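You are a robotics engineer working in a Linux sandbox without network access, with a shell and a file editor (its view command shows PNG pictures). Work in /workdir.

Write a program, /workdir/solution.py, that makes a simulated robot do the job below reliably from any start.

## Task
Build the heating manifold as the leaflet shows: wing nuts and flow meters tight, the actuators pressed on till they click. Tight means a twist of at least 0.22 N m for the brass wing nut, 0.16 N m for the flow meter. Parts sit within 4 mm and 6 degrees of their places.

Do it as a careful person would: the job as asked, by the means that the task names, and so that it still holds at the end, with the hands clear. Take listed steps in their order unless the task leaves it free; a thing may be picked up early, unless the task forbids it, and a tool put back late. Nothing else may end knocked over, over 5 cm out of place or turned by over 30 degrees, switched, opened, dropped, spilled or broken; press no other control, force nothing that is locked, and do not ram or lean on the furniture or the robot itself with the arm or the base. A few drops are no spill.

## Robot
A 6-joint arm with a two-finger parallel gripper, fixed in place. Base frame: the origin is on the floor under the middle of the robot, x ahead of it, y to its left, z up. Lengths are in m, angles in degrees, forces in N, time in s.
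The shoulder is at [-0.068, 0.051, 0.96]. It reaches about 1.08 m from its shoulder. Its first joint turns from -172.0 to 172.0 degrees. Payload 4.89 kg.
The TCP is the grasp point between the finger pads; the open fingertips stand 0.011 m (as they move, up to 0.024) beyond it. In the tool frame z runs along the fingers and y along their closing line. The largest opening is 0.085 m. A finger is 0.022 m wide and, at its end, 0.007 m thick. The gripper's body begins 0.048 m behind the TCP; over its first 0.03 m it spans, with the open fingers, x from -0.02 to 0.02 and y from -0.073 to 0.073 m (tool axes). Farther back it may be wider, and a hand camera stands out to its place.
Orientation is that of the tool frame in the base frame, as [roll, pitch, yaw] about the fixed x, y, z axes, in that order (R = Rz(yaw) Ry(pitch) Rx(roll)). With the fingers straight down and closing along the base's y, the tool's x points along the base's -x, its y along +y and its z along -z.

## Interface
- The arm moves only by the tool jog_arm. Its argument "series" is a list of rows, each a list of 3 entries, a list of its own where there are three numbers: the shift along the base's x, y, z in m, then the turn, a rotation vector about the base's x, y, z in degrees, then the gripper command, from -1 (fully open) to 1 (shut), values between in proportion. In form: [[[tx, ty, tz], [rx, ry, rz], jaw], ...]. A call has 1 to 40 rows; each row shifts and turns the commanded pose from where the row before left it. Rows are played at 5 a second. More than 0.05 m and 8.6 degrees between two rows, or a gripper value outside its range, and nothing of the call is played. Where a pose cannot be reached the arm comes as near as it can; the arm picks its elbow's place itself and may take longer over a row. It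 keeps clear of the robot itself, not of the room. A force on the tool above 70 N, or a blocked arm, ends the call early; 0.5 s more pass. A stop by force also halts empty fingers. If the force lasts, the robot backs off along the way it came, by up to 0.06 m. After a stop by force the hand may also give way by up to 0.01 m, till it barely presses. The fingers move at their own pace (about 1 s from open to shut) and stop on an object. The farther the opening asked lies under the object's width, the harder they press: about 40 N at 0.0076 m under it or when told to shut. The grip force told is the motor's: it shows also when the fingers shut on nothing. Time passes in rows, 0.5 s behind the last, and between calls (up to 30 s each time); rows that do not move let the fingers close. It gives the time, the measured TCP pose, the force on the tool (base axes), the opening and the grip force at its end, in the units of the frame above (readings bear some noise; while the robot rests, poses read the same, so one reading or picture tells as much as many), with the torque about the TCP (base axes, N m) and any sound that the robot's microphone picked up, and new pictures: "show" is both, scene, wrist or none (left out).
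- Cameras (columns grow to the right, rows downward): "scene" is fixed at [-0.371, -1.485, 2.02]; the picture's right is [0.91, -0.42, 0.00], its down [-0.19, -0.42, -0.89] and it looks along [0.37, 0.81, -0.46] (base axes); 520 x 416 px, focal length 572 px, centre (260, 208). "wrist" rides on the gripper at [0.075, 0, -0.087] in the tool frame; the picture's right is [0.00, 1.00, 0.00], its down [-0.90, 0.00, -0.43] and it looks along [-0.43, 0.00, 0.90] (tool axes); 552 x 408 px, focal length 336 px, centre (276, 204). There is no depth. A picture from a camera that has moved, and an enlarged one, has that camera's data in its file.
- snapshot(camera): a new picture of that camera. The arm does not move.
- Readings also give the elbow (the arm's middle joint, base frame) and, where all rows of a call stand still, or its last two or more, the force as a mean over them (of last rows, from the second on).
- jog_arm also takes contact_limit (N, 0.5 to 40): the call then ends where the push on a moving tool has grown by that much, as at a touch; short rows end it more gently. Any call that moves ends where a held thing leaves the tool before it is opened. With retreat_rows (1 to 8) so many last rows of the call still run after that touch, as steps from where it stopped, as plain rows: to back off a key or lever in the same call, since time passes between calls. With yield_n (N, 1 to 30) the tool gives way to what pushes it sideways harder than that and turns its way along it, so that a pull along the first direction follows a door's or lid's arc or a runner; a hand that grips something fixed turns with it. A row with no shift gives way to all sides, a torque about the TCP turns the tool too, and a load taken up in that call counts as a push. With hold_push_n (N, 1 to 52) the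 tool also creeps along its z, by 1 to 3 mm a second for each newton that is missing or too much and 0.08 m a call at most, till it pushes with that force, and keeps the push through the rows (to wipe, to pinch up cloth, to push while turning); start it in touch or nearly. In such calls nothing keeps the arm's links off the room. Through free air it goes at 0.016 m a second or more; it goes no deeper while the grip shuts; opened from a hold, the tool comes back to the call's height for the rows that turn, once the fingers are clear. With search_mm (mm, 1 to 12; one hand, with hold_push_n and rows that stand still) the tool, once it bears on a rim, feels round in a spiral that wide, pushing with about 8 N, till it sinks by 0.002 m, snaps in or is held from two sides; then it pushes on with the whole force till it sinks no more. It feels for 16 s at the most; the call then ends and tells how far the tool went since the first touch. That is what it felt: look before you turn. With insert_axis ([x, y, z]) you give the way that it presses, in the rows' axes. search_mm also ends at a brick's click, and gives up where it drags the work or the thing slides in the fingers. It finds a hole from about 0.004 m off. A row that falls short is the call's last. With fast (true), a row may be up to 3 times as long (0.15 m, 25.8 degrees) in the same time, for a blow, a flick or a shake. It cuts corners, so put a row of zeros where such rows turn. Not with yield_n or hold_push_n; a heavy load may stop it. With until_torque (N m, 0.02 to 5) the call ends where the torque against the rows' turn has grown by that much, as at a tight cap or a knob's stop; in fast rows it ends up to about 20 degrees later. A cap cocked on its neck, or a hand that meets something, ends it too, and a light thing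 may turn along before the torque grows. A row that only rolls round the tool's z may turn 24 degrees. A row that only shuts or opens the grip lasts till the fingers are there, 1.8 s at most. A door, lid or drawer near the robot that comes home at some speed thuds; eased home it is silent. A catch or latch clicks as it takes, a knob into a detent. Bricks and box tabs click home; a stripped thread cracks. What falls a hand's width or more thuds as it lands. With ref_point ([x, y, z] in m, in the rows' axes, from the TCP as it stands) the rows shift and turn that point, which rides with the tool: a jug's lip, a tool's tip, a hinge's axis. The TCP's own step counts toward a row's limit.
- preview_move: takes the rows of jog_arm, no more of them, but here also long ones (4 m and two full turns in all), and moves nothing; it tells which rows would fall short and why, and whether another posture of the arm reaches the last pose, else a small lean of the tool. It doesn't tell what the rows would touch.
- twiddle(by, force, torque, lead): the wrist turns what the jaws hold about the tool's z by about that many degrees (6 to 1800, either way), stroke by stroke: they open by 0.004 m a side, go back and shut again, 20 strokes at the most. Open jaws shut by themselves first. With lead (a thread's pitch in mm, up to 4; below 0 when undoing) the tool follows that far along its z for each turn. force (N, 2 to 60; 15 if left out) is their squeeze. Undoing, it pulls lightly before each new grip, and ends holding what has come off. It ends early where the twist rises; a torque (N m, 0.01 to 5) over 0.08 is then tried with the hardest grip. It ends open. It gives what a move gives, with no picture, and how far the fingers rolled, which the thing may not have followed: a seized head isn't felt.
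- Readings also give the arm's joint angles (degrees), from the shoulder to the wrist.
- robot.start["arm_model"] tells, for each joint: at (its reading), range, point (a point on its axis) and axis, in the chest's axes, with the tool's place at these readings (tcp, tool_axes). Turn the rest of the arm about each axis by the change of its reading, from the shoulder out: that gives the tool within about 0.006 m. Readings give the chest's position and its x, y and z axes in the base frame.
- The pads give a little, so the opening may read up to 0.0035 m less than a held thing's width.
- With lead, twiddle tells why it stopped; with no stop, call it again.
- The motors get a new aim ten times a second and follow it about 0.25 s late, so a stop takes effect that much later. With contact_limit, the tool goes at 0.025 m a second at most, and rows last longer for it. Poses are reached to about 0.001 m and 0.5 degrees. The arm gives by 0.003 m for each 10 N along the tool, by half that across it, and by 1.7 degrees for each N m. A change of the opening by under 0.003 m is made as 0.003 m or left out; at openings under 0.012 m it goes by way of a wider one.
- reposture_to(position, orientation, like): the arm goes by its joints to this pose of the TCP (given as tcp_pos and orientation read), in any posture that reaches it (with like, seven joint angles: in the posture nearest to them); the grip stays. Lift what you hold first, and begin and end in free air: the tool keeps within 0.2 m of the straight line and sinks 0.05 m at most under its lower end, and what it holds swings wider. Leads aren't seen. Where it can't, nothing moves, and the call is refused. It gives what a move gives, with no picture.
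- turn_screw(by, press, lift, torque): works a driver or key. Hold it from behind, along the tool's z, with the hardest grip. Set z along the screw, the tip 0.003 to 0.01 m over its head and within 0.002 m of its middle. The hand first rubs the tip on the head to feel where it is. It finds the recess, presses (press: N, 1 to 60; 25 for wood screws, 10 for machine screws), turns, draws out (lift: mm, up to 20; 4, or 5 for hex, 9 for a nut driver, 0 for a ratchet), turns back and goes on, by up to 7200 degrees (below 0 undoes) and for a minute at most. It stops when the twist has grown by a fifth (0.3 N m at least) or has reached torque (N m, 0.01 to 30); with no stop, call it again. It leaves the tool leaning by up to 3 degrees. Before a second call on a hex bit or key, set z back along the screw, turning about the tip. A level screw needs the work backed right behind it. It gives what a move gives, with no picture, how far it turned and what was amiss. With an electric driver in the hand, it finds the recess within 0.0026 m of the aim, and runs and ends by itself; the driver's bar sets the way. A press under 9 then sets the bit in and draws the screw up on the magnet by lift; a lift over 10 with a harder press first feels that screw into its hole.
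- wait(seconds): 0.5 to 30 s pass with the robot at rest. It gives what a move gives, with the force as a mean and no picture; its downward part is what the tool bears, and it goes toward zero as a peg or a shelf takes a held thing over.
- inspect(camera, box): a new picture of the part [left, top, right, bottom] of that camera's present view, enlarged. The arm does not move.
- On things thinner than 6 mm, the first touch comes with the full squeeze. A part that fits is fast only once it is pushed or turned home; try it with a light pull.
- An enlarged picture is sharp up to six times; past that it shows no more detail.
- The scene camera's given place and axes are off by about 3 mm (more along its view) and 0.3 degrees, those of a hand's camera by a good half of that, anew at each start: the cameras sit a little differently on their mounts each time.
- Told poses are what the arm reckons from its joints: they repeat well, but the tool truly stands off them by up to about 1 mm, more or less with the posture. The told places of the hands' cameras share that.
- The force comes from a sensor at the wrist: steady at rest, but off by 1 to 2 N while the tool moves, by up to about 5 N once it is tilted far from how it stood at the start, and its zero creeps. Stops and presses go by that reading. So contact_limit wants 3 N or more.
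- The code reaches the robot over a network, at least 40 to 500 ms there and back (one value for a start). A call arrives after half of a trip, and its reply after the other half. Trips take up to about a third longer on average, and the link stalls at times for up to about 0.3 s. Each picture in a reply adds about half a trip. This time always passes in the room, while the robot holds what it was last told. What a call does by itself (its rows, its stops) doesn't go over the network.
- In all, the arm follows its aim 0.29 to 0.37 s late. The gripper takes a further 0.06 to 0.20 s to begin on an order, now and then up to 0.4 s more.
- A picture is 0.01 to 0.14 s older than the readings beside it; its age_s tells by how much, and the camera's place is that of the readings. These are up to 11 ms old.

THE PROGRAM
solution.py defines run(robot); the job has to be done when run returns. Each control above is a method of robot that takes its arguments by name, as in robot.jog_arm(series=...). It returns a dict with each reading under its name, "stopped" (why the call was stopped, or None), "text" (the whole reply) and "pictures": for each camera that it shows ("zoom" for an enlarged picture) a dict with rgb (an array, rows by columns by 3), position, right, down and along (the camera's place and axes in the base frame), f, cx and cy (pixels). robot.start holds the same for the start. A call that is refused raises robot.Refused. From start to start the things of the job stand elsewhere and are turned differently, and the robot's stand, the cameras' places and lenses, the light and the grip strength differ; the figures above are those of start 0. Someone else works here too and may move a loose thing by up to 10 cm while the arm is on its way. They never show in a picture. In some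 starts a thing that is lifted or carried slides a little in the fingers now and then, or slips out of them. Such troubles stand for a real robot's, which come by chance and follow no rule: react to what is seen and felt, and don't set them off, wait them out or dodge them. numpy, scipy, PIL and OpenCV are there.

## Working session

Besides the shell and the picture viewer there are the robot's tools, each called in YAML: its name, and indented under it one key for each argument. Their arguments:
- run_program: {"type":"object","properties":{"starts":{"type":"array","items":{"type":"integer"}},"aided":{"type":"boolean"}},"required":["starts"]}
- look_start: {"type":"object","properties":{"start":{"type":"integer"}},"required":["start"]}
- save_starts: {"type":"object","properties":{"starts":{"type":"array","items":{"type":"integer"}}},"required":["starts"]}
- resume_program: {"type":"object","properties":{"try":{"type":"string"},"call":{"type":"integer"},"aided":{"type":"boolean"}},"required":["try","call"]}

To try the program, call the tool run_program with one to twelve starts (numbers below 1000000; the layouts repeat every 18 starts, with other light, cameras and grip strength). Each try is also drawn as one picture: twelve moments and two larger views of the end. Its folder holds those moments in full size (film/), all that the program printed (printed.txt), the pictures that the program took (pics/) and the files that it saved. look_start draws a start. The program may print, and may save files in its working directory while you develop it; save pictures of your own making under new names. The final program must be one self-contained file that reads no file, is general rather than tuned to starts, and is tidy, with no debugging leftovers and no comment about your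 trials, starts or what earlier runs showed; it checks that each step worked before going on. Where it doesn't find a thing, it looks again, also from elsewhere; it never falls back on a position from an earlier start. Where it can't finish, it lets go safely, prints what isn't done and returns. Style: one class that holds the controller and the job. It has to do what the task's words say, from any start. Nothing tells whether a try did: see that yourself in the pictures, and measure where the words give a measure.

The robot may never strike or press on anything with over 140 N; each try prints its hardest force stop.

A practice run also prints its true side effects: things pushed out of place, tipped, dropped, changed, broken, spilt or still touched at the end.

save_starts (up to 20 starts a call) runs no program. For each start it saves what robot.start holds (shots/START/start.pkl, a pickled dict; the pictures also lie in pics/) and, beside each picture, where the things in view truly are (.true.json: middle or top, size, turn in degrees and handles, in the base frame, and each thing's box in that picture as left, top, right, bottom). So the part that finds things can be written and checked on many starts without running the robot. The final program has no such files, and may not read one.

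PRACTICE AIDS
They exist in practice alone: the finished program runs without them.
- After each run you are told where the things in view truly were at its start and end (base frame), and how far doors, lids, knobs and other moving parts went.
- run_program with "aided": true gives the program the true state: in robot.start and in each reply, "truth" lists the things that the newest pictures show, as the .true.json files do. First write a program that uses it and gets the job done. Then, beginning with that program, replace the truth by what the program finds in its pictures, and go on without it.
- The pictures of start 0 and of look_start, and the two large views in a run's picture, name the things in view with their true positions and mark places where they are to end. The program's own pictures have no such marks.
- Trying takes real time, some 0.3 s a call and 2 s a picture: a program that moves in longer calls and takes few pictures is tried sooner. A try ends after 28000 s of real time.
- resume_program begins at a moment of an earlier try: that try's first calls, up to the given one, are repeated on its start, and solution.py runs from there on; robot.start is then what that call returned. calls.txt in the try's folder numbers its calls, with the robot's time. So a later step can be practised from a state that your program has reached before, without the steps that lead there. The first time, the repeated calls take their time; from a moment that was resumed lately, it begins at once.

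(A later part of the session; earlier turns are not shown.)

```bash
cd /workdir && cat src/g_job.py | head -520
```

```text
# ------------------------------------------------------------------------ job

class Trouble(Exception):
    """A step did not go as meant."""


class ManifoldBuilder:
    """Drives the robot, keeps track of the things on the bench and builds the manifold."""

    def __init__(self, robot):
        self.robot, self.reading = robot, robot.start
        self.opening, self.mount = WIDE_OPEN, MOUNT
        self.bench_colour = self.area = self.ahead = self.frame = None
        self.things = []
        self.held = self.grip = self.inside = self.sighted = self.downward = None
        self.clicked = False

    # moving

    @property
    def tool(self):
        turn = Rotation.from_euler("xyz", self.reading["orientation"], degrees=True)
        return pose(self.reading["tcp_pos"], turn.as_matrix())

    @property
    def roll(self):
        return self.reading["joint angles"][-1]

    @property
    def force(self):
        return np.array(self.reading["contact_force"])

    def play(self, tools, openings=None, **options):
        """Moves through the poses, one a row. Tells whether the robot stopped early."""
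        jaws = [float(np.clip(1 - 2 * opening / WIDE_OPEN, -1, 1)) for opening in openings or [self.opening] * len(tools)]
        rows = [[(b[:3, 3] - a[:3, 3]).tolist(), turn_between(a, b).tolist(), jaw]
                for a, b, jaw in zip([self.tool, *tools], tools, jaws)]
        for first in range(0, len(rows), 40):
            self.reading = self.robot.jog_arm(series=rows[first:first + 40], **options)
            self.clicked |= "snap" in str(self.reading.get("heard"))
            if self.reading["stopped"]:
                return True
        return False

    def pause(self, rows=1, **options):
        return self.play([self.tool] * rows, **options)

    def set_fingers(self, opening):
        self.opening = opening
        self.pause()

    def nudge(self, shift, **options):
        return self.play([shifted(self.tool, shift)], **options)

    def glide(self, goal, **options):
        return self.play(line(self.tool, goal, 0.03), **options)

    def settle_at(self, goal):
        """Closes in on a nearby pose, gently and by the readings."""
        for _ in range(3):
            if (np.linalg.norm(goal[:3, 3] - self.tool[:3, 3]) < 0.6 * MM
                    and np.linalg.norm(turn_between(self.tool, goal)) < 0.45):
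                break
            if self.glide(goal, contact_limit=6):
                break

    def back_off(self, distance=50 * MM):
        self.glide(backed(self.tool, distance))

    def scene(self, *but):
        return [(KINDS[thing.name].solids, thing.pose) for thing in self.things
                if not any(thing is other for other in (self.held, *but))]

    def travel(self, goal, opening=None):
        """Goes to a pose over the top of everything; an empty hand takes the given opening on the way."""
        if self.held:
            load, span = apply(self.inside, thing_points(self.held.name)), self.grip.width
        else:
            load, span = np.zeros((0, 3)), self.opening if opening is None else opening
        maps = relief(self.scene())
        legs = route(maps, self.tool, goal, span, load)
        if legs is None and self.tool[2, 3] < BENCH + 0.2:
            self.back_off()
            legs = route(maps, self.tool, goal, span, load)
        if legs is None:
            raise Trouble("there is no clear way")
        self.opening = self.opening if self.held else span
        if self.play([tool for a, b in legs for tool in (*swing(a, b), arm_at(b)[0])]):
            raise Trouble(f"the arm {self.reading['stopped']}")

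    # looking

    def view_of(self, picture):
        """A wrist picture with its colour maps, and with the camera's pose as calibrated."""
        axes = np.c_[picture["right"], picture["down"], picture["along"]]
        tool = pose(self.reading["tcp_pos"], Rotation.from_matrix(axes).as_matrix() @ MOUNT[:3, :3].T)
        rgb = np.asarray(picture["rgb"])
        bench_colour = np.median(rgb[..., 1]) * WOOD_HUE if self.bench_colour is None else self.bench_colour
        hand = [(hand_shape(round(self.reading["opening"] / MM))[:8], tool)]
        return SimpleNamespace(
            tool=tool, pose=tool @ self.mount, f=picture["f"], centre=np.array([picture["cx"], picture["cy"]]),
            size=np.array(rgb.shape[1::-1]), rgb=rgb, maps=colour_maps(rgb, bench_colour), hand=hand)

    def look(self):
        self.pause(1, show="wrist")
        return self.view_of(self.reading["pictures"]["wrist"])

    def look_at(self, spot, bearing, elevation, distance):
        """Takes a picture of a spot from as near to the asked viewpoint as the arm can get."""
        maps = relief(self.scene())
        outward = (heading(spot - SHOULDER) - bearing + 180) % 360 - 180
        for share, lower, farther in sorted(itertools.product((0, 0.5, 1), (0, 1, 2, 3), (0, 1, 2)), key=sum):
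            tool = looking_at(spot, bearing + share * outward, elevation - 8 * lower, distance + 0.05 * farther)
            if is_clear(maps, tool, WIDE_OPEN, 16):
                self.travel(tool, WIDE_OPEN)
                return self.look()
        raise Trouble("there is no viewpoint")

    def add(self, name, where):
        """seat: which of its kind's places it is in. done: fastened there. turned: degrees screwed in."""
        self.things.append(SimpleNamespace(name=name, pose=where, seat=None, done=False, turned=0.0))

    def forget(self, thing):
        self.things = [other for other in self.things if other is not thing]

    def all_of(self, name):
        return [thing for thing in self.things if thing.name == name]

    def missing(self, names):
        return [name for name in names for _ in range(KINDS[name].count - len(self.all_of(name)))]

    def on_bench(self, spot):
        if self.frame is None:
            return np.hypot(*spot[:2]) < 1.3
        offset = spot - self.frame.pose[:3, 3]
        return abs(offset @ toward(self.ahead - 90)) < 0.7 and -0.36 < offset @ toward(self.ahead) < 0.5

    def discover(self, views, names, least):
        """Adds those of the named things that are still unknown and show clearly. Gives the places of doubtful ones."""
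        def within(spot):
            return self.on_bench(spot) and (names[0] not in STEPS or np.linalg.norm(flat(spot - SHOULDER)) < 1.15)

        doubtful = []
        for score, name, where in search(views, self.missing(names), self.scene(), within) if self.missing(names) else ():
            self.note("found", name, score, middle_of(name, where)[:2] / MM)
            if score > least and self.missing([name]):
                self.add(name, where)
            elif self.missing([name]):
                doubtful.append(middle_of(name, where))
        return doubtful

    def find_frame(self):
        camera = self.robot.start["pictures"]["scene"]
        place, along = np.array(camera["position"]), np.array(camera["along"])
        first = heading(place + along * (BENCH - place[2]) / along[2] - SHOULDER)
        for turn in (0, 25, -25, 50, -50, 80, -80, 110, -110):
            if abs(first + turn) < 150:
                view = self.look_at(flat(SHOULDER) + toward(first + turn) * 0.76 + Z * BENCH, first + turn, 62, 0.58)
                self.discover([view], ["frame"], 0.45)
            if self.things:
                self.frame = self.things[0]
                across = self.frame.pose[:3, 1]
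                self.ahead = heading(across * np.sign(across @ (self.frame.pose[:3, 3] - SHOULDER)))
                around = [self.spot(x, y) for x in np.linspace(-0.45, 0.45, 40) for y in np.linspace(-0.3, 0.1, 20)]
                pixels = project(view, np.array(around))
                columns, rows = pixels[in_picture(view, pixels)].astype(int).T
                colours = view.rgb[rows, columns][~silhouette(view, [*view.hand, *self.scene()], 4)[rows, columns]]
                warmth = colours[:, 0] / (colours[:, 2] + 1.0)
                self.bench_colour = np.median(colours[warmth > 0.85 * np.median(warmth)], axis=0)
                return
        raise Trouble("the frame is nowhere to be seen")

    def spot(self, right, ahead):
        """A place on the bench, from the frame's middle as the robot faces it."""
        return self.frame.pose[:3, 3] + toward(self.ahead - 90) * right + toward(self.ahead) * ahead

    def sweep(self, shift=0.0, turn=0.0):
        """Pictures of the whole working area, in a near and a far row."""
        rights = np.linspace(-0.42, 0.42, 5) + shift
        places = [(right, -0.1) for right in rights] + [(right, 0.18) for right in rights[::-1]]
        return [self.look_at(self.spot(*place), self.ahead + turn, 66, 0.53) for place in places]

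    def calibrate(self, views):
        """Finds where the camera truly sits on the hand, from views of the frame from several sides."""
        so_far = np.zeros(10)
        for reach in (5, 3, 2, 1, 0.7, 0.5):
            frame_free = twists(self.frame.pose, (10 * X, 10 * Y, 0.5 * Z), (5 * Z,))
            mount_free = twists(self.mount, 2 * np.eye(3), 0.2 * np.eye(3))
            parts = []
            for view in views:
                span = max(2.5, reach * pixels_per_mm(view, self.frame.pose))
                misfit, weight, slopes = edge_equations(view, KINDS["frame"].solids, self.frame.pose, self.scene(self.frame), span)
                axes = view.tool[:3, :3].T
                parts.append((misfit, weight, np.c_[slopes @ frame_free, -slopes @ twists(view.pose, 2 * axes, 0.2 * axes)],
                              np.full(len(misfit), span)))
            misfit, weight, slopes, spans = (np.concatenate(column) for column in zip(*parts))
            step = solve(misfit, weight, slopes, so_far, spans)
            so_far += step
            self.frame.pose, self.mount = twisted(self.frame.pose, frame_free @ step[:4]), twisted(self.mount, mount_free @ step[4:])
            for view in views:
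                view.pose = view.tool @ self.mount

    def survey(self):
        self.find_frame()
        views = self.sweep()
        self.frame.pose = fit_resting(views, "frame", self.frame.pose, [])[0]
        for name in ("return bar", "flow bar", "leaflet"):
            self.discover(views, [name], 0.3)
        self.calibrate(views + [self.look_at(self.spot(0, 0), self.ahead + turn, elevation, 0.36)
                                for turn, elevation in ((90, 64), (0, 48), (0, 82), (-90, 64))])
        self.take_stock(views)
        self.review()
        self.area = ConvexHull([thing.pose[:2, 3] for thing in self.things if thing.name != "carton"]).equations

    def close_views(self, place):
        return [self.look_at(flat(place) + Z * BENCH, self.ahead + turn, 68, 0.4) for turn in (-30, 30)]

    def take_stock(self, views, least=0.55):
        """Checks the loose things against the views and searches those for missing ones; doubtful finds get a closer look."""
        for thing in self.things:
            near = [view for view in best_views(views, middle_of(thing.name, thing.pose)) if shows(view, thing.name, thing.pose)]
            if thing.name in STEPS and thing.seat is None and near:
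                thing.pose, support = fit_resting(near[:3], thing.name, thing.pose, self.scene(thing))
                self.note("stock", thing.name, support, end=" | ")
                if support < 0.33:
                    self.forget(thing)
        for name in BARS[::-1]:
            self.discover(views, [name], 0.4)
        bars = [bar for name in BARS for bar in self.all_of(name) if bar.seat is None]
        if len(bars) == 2 and self.missing(["timber"]):
            self.add("timber", pose(flat(bars[0].pose[:3, 3] + bars[1].pose[:3, 3]) / 2 + Z * BENCH, bars[0].pose[:3, :3]))
        for name in ("carton", "holder"):
            self.discover(views, [name], 0.4)
        for names in (["actuator"], ["ring"], ["meter", "nut"], ["clamp"]):
            for place in self.discover(views, names, least)[:4]:
                if self.missing(names):
                    self.discover(self.close_views(place), names, least - 0.05)

    def review(self, place=None):
        """Looks round a place, then over the whole bench from several sides, until no part is missing."""
        if place is not None:
            self.take_stock(self.close_views(place))
        for shift, turn, least in ((0.05, 0, 0.55), (-0.05, 40, 0.5), (0, -40, 0.42)):
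            if self.missing(STEPS):
                self.take_stock(self.sweep(shift, turn), least)

    def assembly(self):
        return [thing for thing in self.things if thing is self.frame or thing.seat is not None]

    def move_assembly(self, change):
        for thing in self.assembly():
            thing.pose = change @ thing.pose

    def fit_assembly(self, view, parts, spot, reaches=(4, 2, 1, 0.5)):
        """Moves the manifold to where the view shows these parts of it, above all near a spot. Gives the support."""
        origin = pose(spot)
        solids = [s for part in parts for s in carried(KINDS[part.name].solids, inverse(origin) @ part.pose)]
        others = self.scene(*parts) + ([(KINDS[self.held.name].solids, view.tool @ self.inside)] if self.held else [])
        where, support = fit([view], solids, origin, (3 * X, 3 * Y, Z), (Z,), others, reaches)
        sight, shift = unit(spot - view.pose[:3, 3]), flat(where[:3, 3] - spot)
        self.note("base", support, shift / MM, turn_between(origin, where)[2], view=view, solids=[(solids, where)])
        if support > 0.2:
            self.move_assembly(pose(spot + shift - flat(sight) * (sight @ shift), where[:3, :3]) @ inverse(origin))
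        return support

    def find_manifold(self):
        """Looks at the manifold from above, and searches for it if it has been moved."""
        view = self.look_at(self.spot(0, 0), self.ahead, 75, 0.45)
        if self.fit_assembly(view, self.assembly(), self.spot(0, 0), (8, 6, 4, 2, 1, 0.5)) > 0.4:
            return
        for _, _, where in search([view], ["frame"], self.scene(*self.assembly()), self.on_bench)[:3]:
            self.move_assembly(where @ inverse(self.frame.pose))
            if self.fit_assembly(view, self.assembly(), self.spot(0, 0), (8, 6, 4, 2, 1, 0.5)) > 0.4:
                return

    # planning

    def seat_of(self, name, index):
        return self.all_of(STEPS[name].base)[0].pose @ pose(STEPS[name].places[index])

    def manifold(self):
        """The solids of the whole manifold as it is going to stand."""
        bases = {name: self.frame.pose @ pose(STEPS[name].places[0]) for name in BARS} | {"frame": self.frame.pose}
        return [(KINDS[name].solids, bases[step.base] @ pose(place)) for name, step in STEPS.items() for place in step.places]

    def stopovers(self, thing, rest):
        """Resting poses at free places on the bench, those with the top toward the robot first."""
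        maps = relief(self.scene(thing) + self.manifold())
        poses = [pose(spot, spin(Z, heading(spot - SHOULDER) - 90 + turn)) @ rest
                 for turn, spot in itertools.product((30, -30, 0, 60, -60, 90, -90, 135, -135, 180), free_spots(maps, self.area, 5))]
        return [where for where in poses if above(maps[8], apply(shifted(where, Z * 2 * MM), thing_points(thing.name)))]

    def move_aside(self, thing, place):
        """A move that takes a thing well away from a place; or None."""
        rest = max(KINDS[thing.name].rests, key=lambda rest: -abs(rest[2, 2] - thing.pose[2, 2]))
        stops = [stop for stop in self.stopovers(thing, rest) if np.linalg.norm(stop[:3, 3] - place) > 0.17]
        return best_move(relief(self.scene(thing)), thing.name, thing.pose, stops)

    def loose(self):
        return [thing for thing in self.things if thing.name in STOPOVERS and thing.seat is None]

    def shut_in(self):
        """The loose parts that the manifold would cover, or leave no room to take."""
        maps = relief(self.scene(*self.loose()) + self.manifold())
        return [thing for thing in self.loose() if np.linalg.norm((thing.pose - self.frame.pose)[:3, 3]) < 0.35
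                and all(narrowness(maps, grip.tool, grip.width) > 1 for grip in grips_of(thing.name, thing.pose) if grip.cost < 3)]

    def plan(self, name, index):
        """The next move toward filling a seat: the thing, its move, and whether that ends in the seat.

        Where no grip suits both ends, the thing first goes to a stopover from which one does.
        Where it can't be taken at all, a neighbour is moved out of the way.
        """
        step = STEPS[name]
        seats = turned(shifted(self.seat_of(name, index), Z * step.rest), 15 if name == "nut" else KINDS[name].symmetry or 15)
        loose = [SimpleNamespace(thing=thing, maps=relief(self.scene(thing)), stages=[(seats, step.lean, AWKWARD)])
                 for thing in self.all_of(name) if thing.seat is None]
        for rest in [None, *STOPOVERS.get(name, ())]:
            for one in loose if rest is not None else ():
                useful = (stop for stop in self.stopovers(one.thing, KINDS[name].rests[rest])
                          if any(best_move(one.maps, name, stop, *stage, enough=np.inf) for stage in one.stages))
                one.stages.append([list(itertools.islice(useful, 25))])
            moves = [(best_move(one.maps, name, one.thing.pose, *one.stages[-1]), one.thing) for one in loose]
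            if any(move for move, _ in moves):
                move, thing = min((pair for pair in moves if pair[0]), key=lambda pair: pair[0].cost)
                return thing, move, rest is None
        pairs = [(np.linalg.norm(middle_of(other.name, other.pose) - middle_of(name, one.thing.pose)), one.thing, other)
                 for one in loose for other in self.loose() if other is not one.thing]
        for distance, thing, other in sorted(pairs, key=lambda pair: pair[0]):
            move = distance < 0.12 and self.move_aside(other, thing.pose[:3, 3])
            if move:
                return other, move, False
        raise Trouble(f"no {name} can be taken")

    # handling

    def holding(self):
        return abs(self.reading["opening"] - self.grip.width) < 4 * MM

    def pick_up(self, thing, grip):
        """Takes a thing. Tells False, with nothing done, if a close look shows that it calls for a new plan."""
        self.travel(backed(grip.tool, 60 * MM), grip.width + SLACK)
        view = self.look()
        where, support = fit_resting([view], thing.name, thing.pose, self.scene(thing))
        self.note("hover", thing.name, support, (where - thing.pose)[:3, 3] / MM, turn_between(thing.pose, where)[2], view=view, things=[(thing.name, where)])
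        if support < 0.35:
            self.forget(thing)
            raise Trouble(f"the {thing.name} is not where it was")
        tool, thing.pose = where @ inverse(thing.pose) @ grip.tool, where
        if np.linalg.norm(tool[:3, 3] - grip.tool[:3, 3]) > 4 * MM or np.linalg.norm(turn_between(grip.tool, tool)) > 8:
            return False
        self.glide(tool, contact_limit=6)
        if np.linalg.norm(tool[:3, 3] - self.tool[:3, 3]) > 3 * MM:
            raise Trouble(f"the fingers met something by the {thing.name}")
        self.grip, self.opening = grip, 0.0
        view = self.look()
        if not self.holding():
            self.set_fingers(grip.width + SLACK)
            raise Trouble(f"the fingers missed the {thing.name}")
        miss = inverse(self.tool) @ tool
        self.held, self.downward = thing, -self.tool[2, :3]
        self.inside = self.sighted = pose(miss[:3, 3] * (1, 0, 1), spin(Y, turn_between(np.eye(4), miss)[1])) @ grip.inside
        self.fit_held(view, lifted=False)
        self.back_off()
        return True

    def fit_held(self, view, lifted=True):
        """Corrects the held thing's pose in the hand.

        One picture tells distance badly, so a lifted thing is compared with how it looked when it was taken.
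        """
        pinch, solids, axes = self.grip.pinch, KINDS[self.held.name].solids, view.tool[:3, :3].T
        downs = np.array([self.downward, -view.tool[2, :3]])
        starts = [shifted(self.sighted, down * slide) for down in downs for slide in (4 * MM, 8 * MM, 13 * MM) if lifted]
        fits = [fit([view], solids, view.tool @ start, axes * [[4], [1], [4]], axes * [[0.5], [6], [0.5]],
                    self.scene(), (4, 3, 2, 1, 0.5), pinch) for start in [self.sighted, *starts]]
        where, support = max(fits, key=lambda found: found[1] + 0.04 * (found is fits[0]))
        where = inverse(view.tool) @ where
        shift, turn = apply(where, pinch) - apply(self.sighted, pinch), turn_between(self.sighted, where)[1]
        self.note("inhand" if lifted else "taken", self.held.name, support, shift / MM, turn, view=view, things=[(self.held.name, view.tool @ where)])
        if support < 0.15:
            return
        sight = unit(apply(where, pinch) - self.mount[:3, 3])
        slid = lifted and np.linalg.norm(shift - 0.4 * sight * (sight @ shift)) > 1.2 * MM
        leeway = 0.7 ** 2 * np.eye(3) + 4 ** 2 * downs.T @ downs * slid
        blur = 0.3 ** 2 * np.eye(3) + (1.0 if lifted else 2.5) ** 2 * np.outer(sight, sight)
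        centre = apply(self.inside, pinch)
        change = pose(centre + leeway @ np.linalg.solve(leeway + blur, shift), spin(Y, turn * lifted * ramp(abs(turn), 2, 6))) @ pose(-centre)
        self.inside, self.sighted = change @ self.inside, change @ self.sighted if lifted else where

    def height_over(self, goal):
        """How high the held thing is over a pose. It must still be in the hand."""
        if not self.holding():
            raise Trouble(f"the {self.held.name} has left the hand")
        return (self.tool @ self.inside)[2, 3] - goal[2, 3]

    def hover(self, goal, height):
        """Brings the held thing so high over a goal and sees how it lies in the hand. Gives the view."""
        self.travel(shifted(goal, Z * height) @ inverse(self.inside))
        view = self.look()
        self.height_over(goal)
        self.fit_held(view)
        return view

    def lower(self, goal, rim):
        """Lines the held thing up just over the rim and lets it down till it touches. Gives its height over the goal."""
        self.settle_at(shifted(goal, Z * (rim + 5 * MM)) @ inverse(self.inside))
        self.glide(shifted(goal, -Z * 6 * MM) @ inverse(self.inside), contact_limit=8 if self.held.name in BARS else 4)
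        return self.height_over(goal)

    def let_go(self, where):
        self.set_fingers(self.grip.width + SLACK)
        self.held.pose, self.held = where, None
        self.back_off(60 * MM)

    def put_down(self, goal):
        self.hover(goal, 25 * MM)
        height = self.lower(goal, 0)
        self.note("put", self.held.name, height / MM)
        if height > 8 * MM:
            raise Trouble(f"the {self.held.name} did not come down where it should")
        self.let_go(goal)

    def is_caught(self):
        """Whether the held part is stopped on every side."""
        for way in (X, -X, Y, -Y):
            before = self.force
            if not self.nudge(way * 2.5 * MM, contact_limit=3):
                resistance = (before - self.force) @ way
                self.nudge(-way * 2.5 * MM)
                if resistance < 2.5:
                    return False
        return True

    def is_in(self, goal):
        """Whether the held part has entered its seat. A thread goes in too little for the height alone to tell."""
        height = self.height_over(goal)
        self.note("height", self.held.name, height / MM)
        return -5 * MM < height < 5 * MM and self.is_caught() if self.held.name in THREADS else -5 * MM < height < 3.2 * MM

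    def insert(self, goal, index):
        """Sets the held part into its seat, feeling for the way in where it doesn't drop in by itself."""
        thing, step = self.held, STEPS[self.held.name]
        base = self.all_of(step.base)[0]
        place, rim = inverse(base.pose) @ goal, step.rim - step.rest
        self.clicked = False
        for attempt in range(4):
            view = self.hover(base.pose @ place, rim + (80 if thing.name in BARS else 24) * MM)
            parts = self.assembly() if base is self.frame else [base]
            if self.fit_assembly(view, parts, (base.pose @ place)[:3, 3]) < 0.2 and attempt == 0:
                self.find_manifold()
                continue
            goal = base.pose @ place
            self.lower(goal, rim)
            if step.rest:
                self.pause(3, hold_push_n=8, insert_axis=[0, 0, -1])
            entered = self.is_in(goal)
            if not entered and attempt:
                self.pause(3, hold_push_n=10, search_mm=4, insert_axis=[0, 0, -1])
                self.note("SEARCH", (inverse(goal) @ self.tool @ self.inside)[:3, 3] / MM, self.reading["stopped"])
                entered = self.is_in(goal)
            if entered:
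                thing.seat = index
                self.let_go(goal)
                return
            self.note("AGAIN", thing.name)
            self.glide(shifted(self.tool, Z * (rim + 20 * MM - self.height_over(goal))))
        raise Trouble(f"the {thing.name} did not go into its seat")

    def true_up(self, bar):
        """Measures, from just over it, where a bar has come to lie in its slots."""
        view = self.look()
        x, y, _ = bar.pose[:3, :3].T
        where, support = fit([view], KINDS[bar.name].solids, bar.pose, (3 * x, 0.5 * y), (0.2 * Z,), self.scene(bar), (4, 2, 1, 0.5))
        self.note("true_up", bar.name, support, (inverse(bar.pose) @ where)[:3, 3] / MM, view=view, things=[(bar.name, where)])
        if support > 0.3:
            bar.pose = where

    # fastening

    def pinch_pose(self, thing, roll):
        """The tool pose that pinches a nut or a meter from above, at that angle of the last joint."""
        thread = THREADS[thing.name]
        return from_above(thing.pose[:3, 3] + Z * (thread.tips + tip_reach(thread.width)), roll)

    def straddle(self, thing, first):
        """Lowers the open fingers round a nut or a meter in its seat; those of a nut face its wing tips."""
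        def lined_up():
            wings = heading(self.pinch_pose(thing, first)[:3, 1]) - heading(thing.pose[:3, 0])
            return self.pinch_pose(thing, first + (wings % 180 if thing.name == "nut" else 0))

        self.travel(shifted(lined_up(), Z * 60 * MM), THREADS[thing.name].width + SLACK)
        view = self.look()
        base = self.all_of(STEPS[thing.name].base)[0]
        self.fit_assembly(view, [part for part in self.assembly() if part is not thing] if base is self.frame else [base], thing.pose[:3, 3])
        fits = [fit_resting([view], thing.name, start, self.scene(thing), (3, 2, 1, 0.5))
                for start in turned(thing.pose, 20)[:9 if thing.name == "nut" else 1]]
        where, support = max(fits, key=lambda found: found[1])
        self.note("on top", thing.name, support, (where - thing.pose)[:3, 3] / MM, turn_between(thing.pose, where)[2], view=view, things=[(thing.name, where)])
        if support < 0.15:
            self.forget(thing)
            raise Trouble(f"the {thing.name} is not in its seat")
        thing.pose = pose((where[:3, 3] + thing.pose[:3, 3]) / 2, where[:3, :3])
        if np.linalg.norm(turn_between(self.tool, lined_up())) > 20:
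            self.glide(shifted(lined_up(), Z * 60 * MM))
        if self.glide(lined_up(), contact_limit=6):
            raise Trouble(f"the fingers met something by the {thing.name}")

    def twirl(self, degrees, pace, sink=0.0):
        """Poses that first give way to the sideways force, then turn the hand clockwise by so many degrees a row."""
        start = shifted(self.tool, flat(self.force) * 0.1 * MM * (np.linalg.norm(flat(self.force)) > 2))
        return [pose(start[:3, 3] - Z * sink * share, spin(Z, -degrees * share) @ start[:3, :3])
                for share in np.linspace(0, 1, int(np.ceil(abs(degrees) / pace)) + 1)]

    def new_pinch(self, thing, back):
        """Opens, turns the wrist back by so many degrees and pinches again."""
        width, tools = THREADS[thing.name].width, self.twirl(-back, 23)
        self.opening = 0.0
```

```bash
cd /workdir && sed -n 520,700p src/g_job.py
```

```text
        self.opening = 0.0
        self.play(tools + tools[-1:] * 3, [width + SLACK] * (len(tools) + 2) + [0.0])
        self.note("p%.1f/%.0f" % (self.reading["opening"] / MM, np.linalg.norm(flat(self.force))), end=" ")
        if abs(self.reading["opening"] - width) > 2.5 * MM:
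            self.set_fingers(width + SLACK)
            raise Trouble(f"the fingers missed the {thing.name}")

    def stroke(self, thing, degrees, pace, **options):
        """Turns the pinched thing on, following its thread. Tells whether the robot stopped early."""
        def sink(turn):
            return STEPS[thing.name].rest * np.ptp(np.minimum(1, (thing.turned + np.array([0, turn])) / THREADS[thing.name].degrees))

        start = self.roll
        stopped = self.play(self.twirl(degrees, pace, sink(degrees)), **options)
        thing.pose = pose(thing.pose[:3, 3] - Z * sink(self.roll - start), spin(Z, start - self.roll) @ thing.pose[:3, :3])
        thing.turned += self.roll - start
        return stopped

    def screw_in(self, thing):
        """Runs a nut or a meter down in long strokes, then tightens it in short ones until the wrist feels its twist."""
        thread = THREADS[thing.name]
        lowest = shifted(self.pinch_pose(thing, 0), -Z * STEPS[thing.name].rest)[:3, 3]
        first, last = roll_window(relief(self.scene(thing)), lowest, thread.width + SLACK)
        stride = 180 if thing.name == "nut" else last - first
        self.note("window", first, last)
        self.straddle(thing, first)
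        zero, snug_at, felt = self.reading["torque"][2], None, 0
        self.new_pinch(thing, 0)
        while felt < 2:
            if thing.turned > 2 * thread.degrees:
                raise Trouble(f"the {thing.name} does not get tight")
            if self.roll > (first + stride if snug_at is None else last) - 5:
                self.new_pinch(thing, stride)
            if snug_at is None:
                degrees = max(first + stride - self.roll, 5)
                far = thing.turned + degrees < thread.degrees - 240
                if self.stroke(thing, degrees, 23 if far else 11, until_torque=0.1):
                    snug_at = thing.turned
                    self.note("snug", round(snug_at), self.reading["stopped"][17:40], end=" | ")
                self.note("s%.0f" % np.linalg.norm(flat(self.force)), end=" ")
            else:
                self.stroke(thing, 4, 2)
                twist = self.reading["torque"][2] - zero
                self.note("t", twist, end=" ")
                felt += twist > thread.twist
                if twist < 0.08 and thing.turned > snug_at + 20:
                    snug_at = None
        self.note("tight", round(thing.turned), (self.tool[:3, 3] - lowest) / MM)
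        self.set_fingers(thread.width + SLACK)
        self.back_off(70 * MM)

    def press_on(self, thing):
        """Presses an actuator down by its cap, ever harder, until it clicks."""
        home = self.seat_of(thing.name, thing.seat)
        cap = home[:3, 3] + Z * (56 * MM + tip_reach(0))
        first, last = roll_window(relief(self.scene(thing)), cap, 0)
        now = np.clip(self.roll, first, last)
        if not self.clicked:
            self.travel(from_above(cap + Z * 25 * MM, now), 0.0)
            self.glide(from_above(cap - Z * 4 * MM, now), contact_limit=4)
            self.note("cap", (self.tool[:3, 3] - cap) / MM)
            if abs(self.tool[2, 3] - cap[2] - 1 * MM) > 3 * MM:
                raise Trouble("the actuator does not sit on its adapter")
            for force in (25, 40, 52, 52):
                if not self.clicked:
                    self.pause(5, hold_push_n=force)
            self.note("pressed", force, (self.tool[:3, 3] - cap) / MM, self.reading.get("heard"), self.clicked)
            self.back_off()
        if not self.clicked:
            raise Trouble("the actuator did not click")
        thing.pose = home

    # the job

    def seated(self, name, index):
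        return next((thing for thing in self.all_of(name) if thing.seat == index), None)

    def install(self, name, index):
        """Fills one seat and fastens what is in it."""
        for _ in range(8):
            if self.seated(name, index):
                break
            thing, move, final = self.plan(name, index)
            self.note("plan", name, index, thing.name, "final" if final else "STOPOVER", round(angle(move.grip.tool[:3, 2], -Z)), move.cost)
            if self.pick_up(thing, move.grip):
                if final:
                    self.insert(move.goal, index)
                else:
                    self.put_down(move.goal)
        thing = self.seated(name, index)
        if thing is None:
            raise Trouble(f"no {name} got to its seat")
        if name in THREADS:
            self.screw_in(thing)
        elif name == "actuator":
            self.press_on(thing)
        elif name in BARS:
            self.true_up(thing)
        thing.done = True

    def free_hand(self):
        """Puts back what the hand still holds, and draws the hand clear."""
        if self.held and self.holding():
            self.back_off()
            self.put_down(self.held.pose)
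        else:
            if self.held:
                self.forget(self.held)
                self.held = None
            self.back_off(60 * MM)

    def clear_site(self):
        """Moves away the parts that the manifold would shut in."""
        for _ in range(8):
            moves = ((thing, self.move_aside(thing, self.frame.pose[:3, 3])) for thing in self.shut_in())
            thing, move = next((pair for pair in moves if pair[1]), (None, None))
            if not move:
                return
            self.note("aside", thing.name, round(angle(move.grip.tool[:3, 2], -Z)), move.cost)
            if self.pick_up(thing, move.grip):
                self.put_down(move.goal)

    def persist(self, action, *arguments):
        """Does an action; after a trouble it frees the hand, looks at the bench again and starts over."""
        place = None
        for attempts_left in range(4, -1, -1):
            try:
                if place is not None:
                    self.free_hand()
                    self.find_manifold()
                    self.review(place)
                action(*arguments)
                self.checkpoint()
                return
            except Trouble as trouble:
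                self.note("TROUBLE", trouble)
                self.checkpoint()
                if not attempts_left:
                    raise
                place = self.tool[:3, 3]

    def build(self):
        if self.area is None:
            self.survey()
            self.checkpoint()
            self.persist(self.clear_site)
        for name, step in STEPS.items():
            for index in range(len(step.places)):
                if not (self.seated(name, index) and self.seated(name, index).done):
                    self.persist(self.install, name, index)
```

```bash
cd /workdir && cat src/a_geometry.py src/b_shapes.py
```

```text
"""Builds the heating manifold of the leaflet with one arm and its wrist camera.

Every part is a set of coloured convex solids. The same shapes are fitted to the
pictures and used to plan grips that keep the hand clear of everything else.
Poses are 4 x 4 matrices in metres; the shapes are written in millimetres.
"""
import functools
import itertools
from types import SimpleNamespace

import cv2
import numpy as np
from scipy.spatial import ConvexHull
from scipy.spatial.transform import Rotation

MM = 0.001
X, Y, Z = np.eye(3)
BENCH = 0.74


# ------------------------------------------------------------------- geometry

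def unit(v):
    return v / np.linalg.norm(v, axis=-1, keepdims=True)


def spin(axis, degrees):
    return Rotation.from_rotvec(np.radians(degrees) * np.asarray(axis, float)).as_matrix()


def pose(position=(0, 0, 0), rotation=np.eye(3)):
    result = np.eye(4)
    result[:3, :3], result[:3, 3] = rotation, position
    return result


def inverse(p):
    return pose(-p[:3, :3].T @ p[:3, 3], p[:3, :3].T)


def apply(p, points):
    return np.asarray(points) @ p[:3, :3].T + p[:3, 3]


def shifted(p, shift):
    return pose(p[:3, 3] + shift, p[:3, :3])


def turn_between(a, b):
    """The rotation vector, in degrees, that takes pose a to pose b."""
    return Rotation.from_matrix(b[:3, :3] @ a[:3, :3].T).as_rotvec(degrees=True)


def angle(a, b):
    return np.degrees(np.arccos(np.clip(unit(a) @ unit(b), -1, 1)))


def heading(v):
    return np.degrees(np.arctan2(v[1], v[0]))


def toward(degrees):
    return spin(Z, degrees) @ X


def flat(v):
    return np.asarray(v) * (1, 1, 0)


def ramp(x, low, high):
    return np.clip((x - low) / (high - low), 0, 1)


def solid(points, colour):
    """A convex solid with its face planes, and its edges with the normals beside each."""
    hull = ConvexHull(np.asarray(points, float) * MM)
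    edges = []
    for i, neighbours in enumerate(hull.neighbors):
        for k, j in enumerate(neighbours):
            normals = hull.equations[[i, j], :3]
            if i < j and normals[0] @ normals[1] < 0.99999:
                edges.append([*hull.points[np.delete(hull.simplices[i], k)], *normals])
    corners = hull.points[hull.vertices]
    centre = (corners.min(0) + corners.max(0)) / 2
    return SimpleNamespace(
        colour=colour, corners=corners, edges=np.array(edges), centre=centre,
        radius=np.linalg.norm(corners - centre, axis=1).max(),
        planes=np.unique(hull.equations.round(7) + 0.0, axis=0))


def carried(solids, where):
    """The solids as they stand at a pose."""
    turn, moved = where[:3, :3].T, []
    for s in solids:
        normals = s.planes[:, :3] @ turn
        moved.append(SimpleNamespace(
            colour=s.colour, radius=s.radius, corners=apply(where, s.corners), centre=apply(where, s.centre),
            edges=np.concatenate([apply(where, s.edges[:, :2]), s.edges[:, 2:] @ turn], axis=1),
            planes=np.c_[normals, s.planes[:, 3] - normals @ where[:3, 3]]))
    return moved


def box(xs, ys, zs, colour, bevel=0.0):
    corners = np.array(list(itertools.product(xs, ys, zs)), float)
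    inward = np.sign(corners.mean(0) - corners) * bevel
    return solid(np.vstack([corners + inward * (1 - axis) for axis in np.eye(3)]), colour)


def lathe(profile, colour, sides=24, at=(0, 0, 0), axes=np.eye(3), phase=0.0):
    """A turned solid from its (radius, height) pairs."""
    turns = np.radians(phase + np.arange(sides) * 360 / sides)
    points = [(r * np.cos(t), r * np.sin(t), z) for r, z in profile for t in turns]
    return solid(np.array(points) @ axes.T + at, colour)


def rod(radius, bottom, top, colour, **how):
    return lathe([(radius, bottom), (radius, top)], colour, **how)


def first_hit(eye, rays, scene):
    """The depth at which each ray first meets the (solids, pose) pairs, and the colour there."""
    depth, colour = np.full(len(rays), np.inf), np.full(len(rays), "", dtype="U8")
    for solids, where in scene:
        start, ways = (eye - where[:3, 3]) @ where[:3, :3], rays @ where[:3, :3]
        solids = [s for s in solids if s.colour != "glass"]
        offsets = np.array([s.centre for s in solids]) - start
        passing = (offsets @ ways.T) ** 2 > (np.sum(offsets ** 2, 1) - [s.radius ** 2 for s in solids])[:, None]
        for k in np.flatnonzero(passing.any(1)):
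            near, planes = np.flatnonzero(passing[k]), solids[k].planes
            slope = planes[:, :3] @ ways[near].T + 1e-12
            reach = -(planes[:, :3] @ start + planes[:, 3])[:, None] / slope
            enter = np.where(slope < 0, reach, 0).max(0)
            hit = (enter < np.where(slope > 0, reach, np.inf).min(0)) & (enter < depth[near])
            depth[near[hit]], colour[near[hit]] = enter[hit], solids[k].colour
    return depth, colour


# --------------------------------------------------------------------- shapes

SIDES = (-1, 1)
ALONG_X = np.c_[Y, Z, X]
STUDS = (-135, 135)
PORTS = (-75, -25, 25, 75)
HOLES = (-82.5, -27.5, 27.5, 82.5)


def frame_shape():
    solids = [box((-160, 160), (-85, 85), (0, 6.5), "steel"),
              box((-109.6, 109.6), (67.5, 82.7), (6.5, 6.8), "red"),
              box((-109.6, 109.6), (-82.7, -67.5), (6.5, 6.8), "blue")]
    for x in STUDS:
        xs = (x - 10, x + 10)
        solids += [box(xs, (-73.7, 73.7), (6.5, 34), "dark", 0.3), rod(4, 52, 88.7, "light", sides=12, at=(x, 0, 0))]
        solids += [box(xs, ys, (34, 52), "dark", 1.2) for ys in ((-73.7, -64.2), (-26, 26), (64.2, 73.7))]
    return solids


def bar_shape(colour):
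    lengthwise = {"at": (0, 0, 18), "axes": ALONG_X}
    solids = [box((-148, 148), (-18, 18), (0, 36), "steel", 1.5),
              box((-117.8, -98.5), (-11.65, 11.65), (36, 36.2), colour),
              box((-191.2, -178.7), (-22.5, 22.5), (44.5, 56.5), colour, 2.5),
              rod(15, -205, -161.7, "steel", sides=12, **lengthwise),
              rod(10.3, 161.7, 171, "brass", sides=6, **lengthwise)]
    solids += [rod(22, 148 * k, 161.7 * k, "brass", sides=8, **lengthwise) for k in SIDES]
    for x in PORTS:
        solids.append(rod(9, -16, 0, "steel", sides=8, at=(x, 0, 0)))
        if colour == "red":
            solids += [rod(11.6, 36, 44.75, "brass", sides=6, at=(x, 0, 0), phase=30),
                       rod(6.5, 44.75, 44.9, "bore", sides=12, at=(x, 0, 0))]
        else:
            solids.append(rod(11.1, 36, 43.4, "light", at=(x, 0, 0)))
    return solids


def clamp_shape():
    return [box((-9.7, 9.7), (-70.6, 70.6), (10, 20), "black"), rod(5, 20, 20.1, "dark", sides=16),
            *(box((-9.7, 9.7), (65 * k, 70.6 * k), (0, 10), "black") for k in SIDES)]


def nut_shape():
    wing = [(7.2, 2.5), (12, 4.2), (19.3, 14), (18.6, 20.2), (17, 22), (14.3, 22.5), (10.5, 21.4), (6.5, 11.5)]
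    return [rod(8.32, 0, 11.05, "brass"),
            *(solid([(k * r, j * 1.74, z) for r, z in wing for j in SIDES], "brass") for k in SIDES)]


def meter_shape():
    return [lathe([(4.94, 0), (5.94, 1), (5.94, 8.5)], "brass", 12),
            lathe([(12.4, 8.5), (12.9, 9), (12.9, 22.8), (12.4, 23.3)], "brass", 12),
            rod(7.5, 23.3, 64, "glass", sides=12), rod(4.9, 50.3, 53.9, "pink", sides=12)]


def actuator_shape():
    return [rod(19.07, 0, 8.8, "grey"), rod(9.65, 52.7, 56, "blue"),
            lathe([(18.8, 8.8), (21.45, 11.8), (21.45, 46), (18.3, 52), (17.4, 52.7)], "white")]


def holder_shape():
    return [box((-107.7, 107.7), (-22.6, 22.6), (0, 15), "wood"),
            *(rod(6.6, 15, 15.1, "dark", sides=12, at=(x, 0, 0)) for x in HOLES)]


def leaflet_shape():
    return [solid([(x, y + k, z) for x in (-210, 210) for y, z in ((0, 0), (135, 265)) for k in (0, 3)], "white"),
            box((-210, 210), (3, 190), (0, 1), "paper")]


def carton_shape():
    return [box((-70, 70), (-50, 50), (0, 89), "card"), box((-70, 70), (-19.4, 19.4), (89, 89.2), "blue"),
            *(box((-70, 70), (50 * k, 50.2 * k), (27.5, 62.3), "blue") for k in SIDES)]


def resting(middle, tilt=0.0, axis=X):
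    """How a thing rests: tilted about an axis, its point (0, 0, middle[0]) at the height middle[1]."""
    rotation = spin(axis, tilt)
    return pose((Z * middle[1] - rotation @ Z * middle[0]) * MM, rotation)


def kind(solids, key, rests, count=1, symmetry=360):
    """key: the colour that gives it away. symmetry: the turn about its z that changes nothing."""
    return SimpleNamespace(solids=solids, key=key, rests=rests, count=count, symmetry=symmetry,
                           corners=np.vstack([s.corners for s in solids]))


UPRIGHT = np.eye(4)
KINDS = {
    "frame": kind(frame_shape(), "blue", [UPRIGHT]),
    "flow bar": kind(bar_shape("red"), "red", [resting((0, 20))]),
    "return bar": kind(bar_shape("blue"), "blue", [resting((0, 20))]),
    "timber": kind([box((-126, 126), (-68, 68), (0, 20), "timber")], None, [UPRIGHT]),
    "leaflet": kind(leaflet_shape(), "white", [UPRIGHT]),
    "carton": kind(carton_shape(), "blue", [UPRIGHT], symmetry=180),
    "holder": kind(holder_shape(), "wood", [UPRIGHT], symmetry=180),
    "actuator": kind(actuator_shape(), "white", [resting((28, 21.5), 90), UPRIGHT], 4, 0),
    "clamp": kind(clamp_shape(), "black", [UPRIGHT, resting((10, 9.7), 90, Y), resting((10, 10), 180, Y)], 2, 180),
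    "ring": kind([rod(14.5, 0, 15, "red", sides=16)], "red", [UPRIGHT, resting((7.5, 14.3), 90)], 4, 0),
    "meter": kind(meter_shape(), "brass", [resting((16, 13.8), 98), UPRIGHT], 4, 0),
    "nut": kind(nut_shape(), "brass", [resting((11, 8.4), 90), UPRIGHT], 2, 180),
}


def seats(base, places, rim, rest, lean):
    """Where a kind of part belongs on its base. It meets its mate at the height rim and drops on to the height rest."""
    return SimpleNamespace(base=base, places=np.array(places) * MM, rim=rim * MM, rest=rest * MM, lean=lean)


MOST_LEAN = 62
BARS = ("flow bar", "return bar")

# The leaflet's steps, in their order. lean: the most degrees that the hand may lean there.
STEPS = {
    "flow bar": seats("frame", [(0, 45, 34)], 18, 0, 5),
    "return bar": seats("frame", [(0, -45, 34)], 18, 0, 5),
    "clamp": seats("frame", [(x, 0, 60) for x in STUDS], 18.7, 0, 25),
    "nut": seats("frame", [(x, 0, 80) for x in STUDS], 8.7, 6.7, MOST_LEAN),
    "meter": seats("flow bar", [(x, 0, 37.2) for x in PORTS], 7.5, 4.8, MOST_LEAN),
    "ring": seats("flow bar", [(x, 0, 60.5) for x in PORTS], 40.7, 0, 35),
    "actuator": seats("return bar", [(x, 0, 36) for x in PORTS], 7.4, 1.7, MOST_LEAN),
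}

# The ways of resting in which a part may be put down to be taken anew, the handiest first.
STOPOVERS = {"clamp": (0, 1), "nut": (1, 0), "meter": (0,), "ring": (0, 1), "actuator": (1, 0)}

# The degrees from the rim to the seat; the twist to give, in N m; where the fingertips pinch, and how wide.
THREADS = {
    "nut": SimpleNamespace(degrees=2100, twist=0.34, tips=5 * MM, width=38.3 * MM),
    "meter": SimpleNamespace(degrees=1060, twist=0.26, tips=11 * MM, width=25.4 * MM),
}


def tip_reach(opening):
    """How far the fingertips stand beyond the TCP."""
    return (11 + 57.1 * (np.sqrt(1 - (opening / MM / 114.2 - 0.103) ** 2) - 0.767)) * MM


@functools.lru_cache(maxsize=None)
def hand_shape(opening_mm):
    """The gripper, its camera and the last arm link, in the tool frame."""
    w, tip = opening_mm / 2, tip_reach(opening_mm * MM) / MM
    finger = [[(11, w, tip), (11, w + 7, tip), (11, w, tip - 38), (11, w + 7, tip - 38)],
              [(8, w + 7, tip - 5), (8, w + 13, tip - 7), (13, w + 7, tip - 38), (13, w + 15, tip - 36)],
              [(19, w + 3, tip - 41), (19, w + 12, tip - 40), (19, w + 14, tip - 46), (19, 20, -80), (19, 8, -76)],
              [(14, w + 7, tip - 38), (14, w + 29, tip - 44), (14, w + 32, tip - 51),
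               (14, 67, -66), (14, 66, -92), (14, 30, -92)]]
    solids = [solid([(i * x, k * y, z) for x, y, z in part for i in SIDES], "hand") for part in finger for k in SIDES]
    return solids + [box((-21, 21), (-42, 42), (-96, -56), "hand"), rod(40, -242, -94, "hand", sides=12),
                     box((-58, -30), (-17, 17), (-120, -78), "hand"), box((30, 96), (-17, 17), (-135, -79), "lens")]
```

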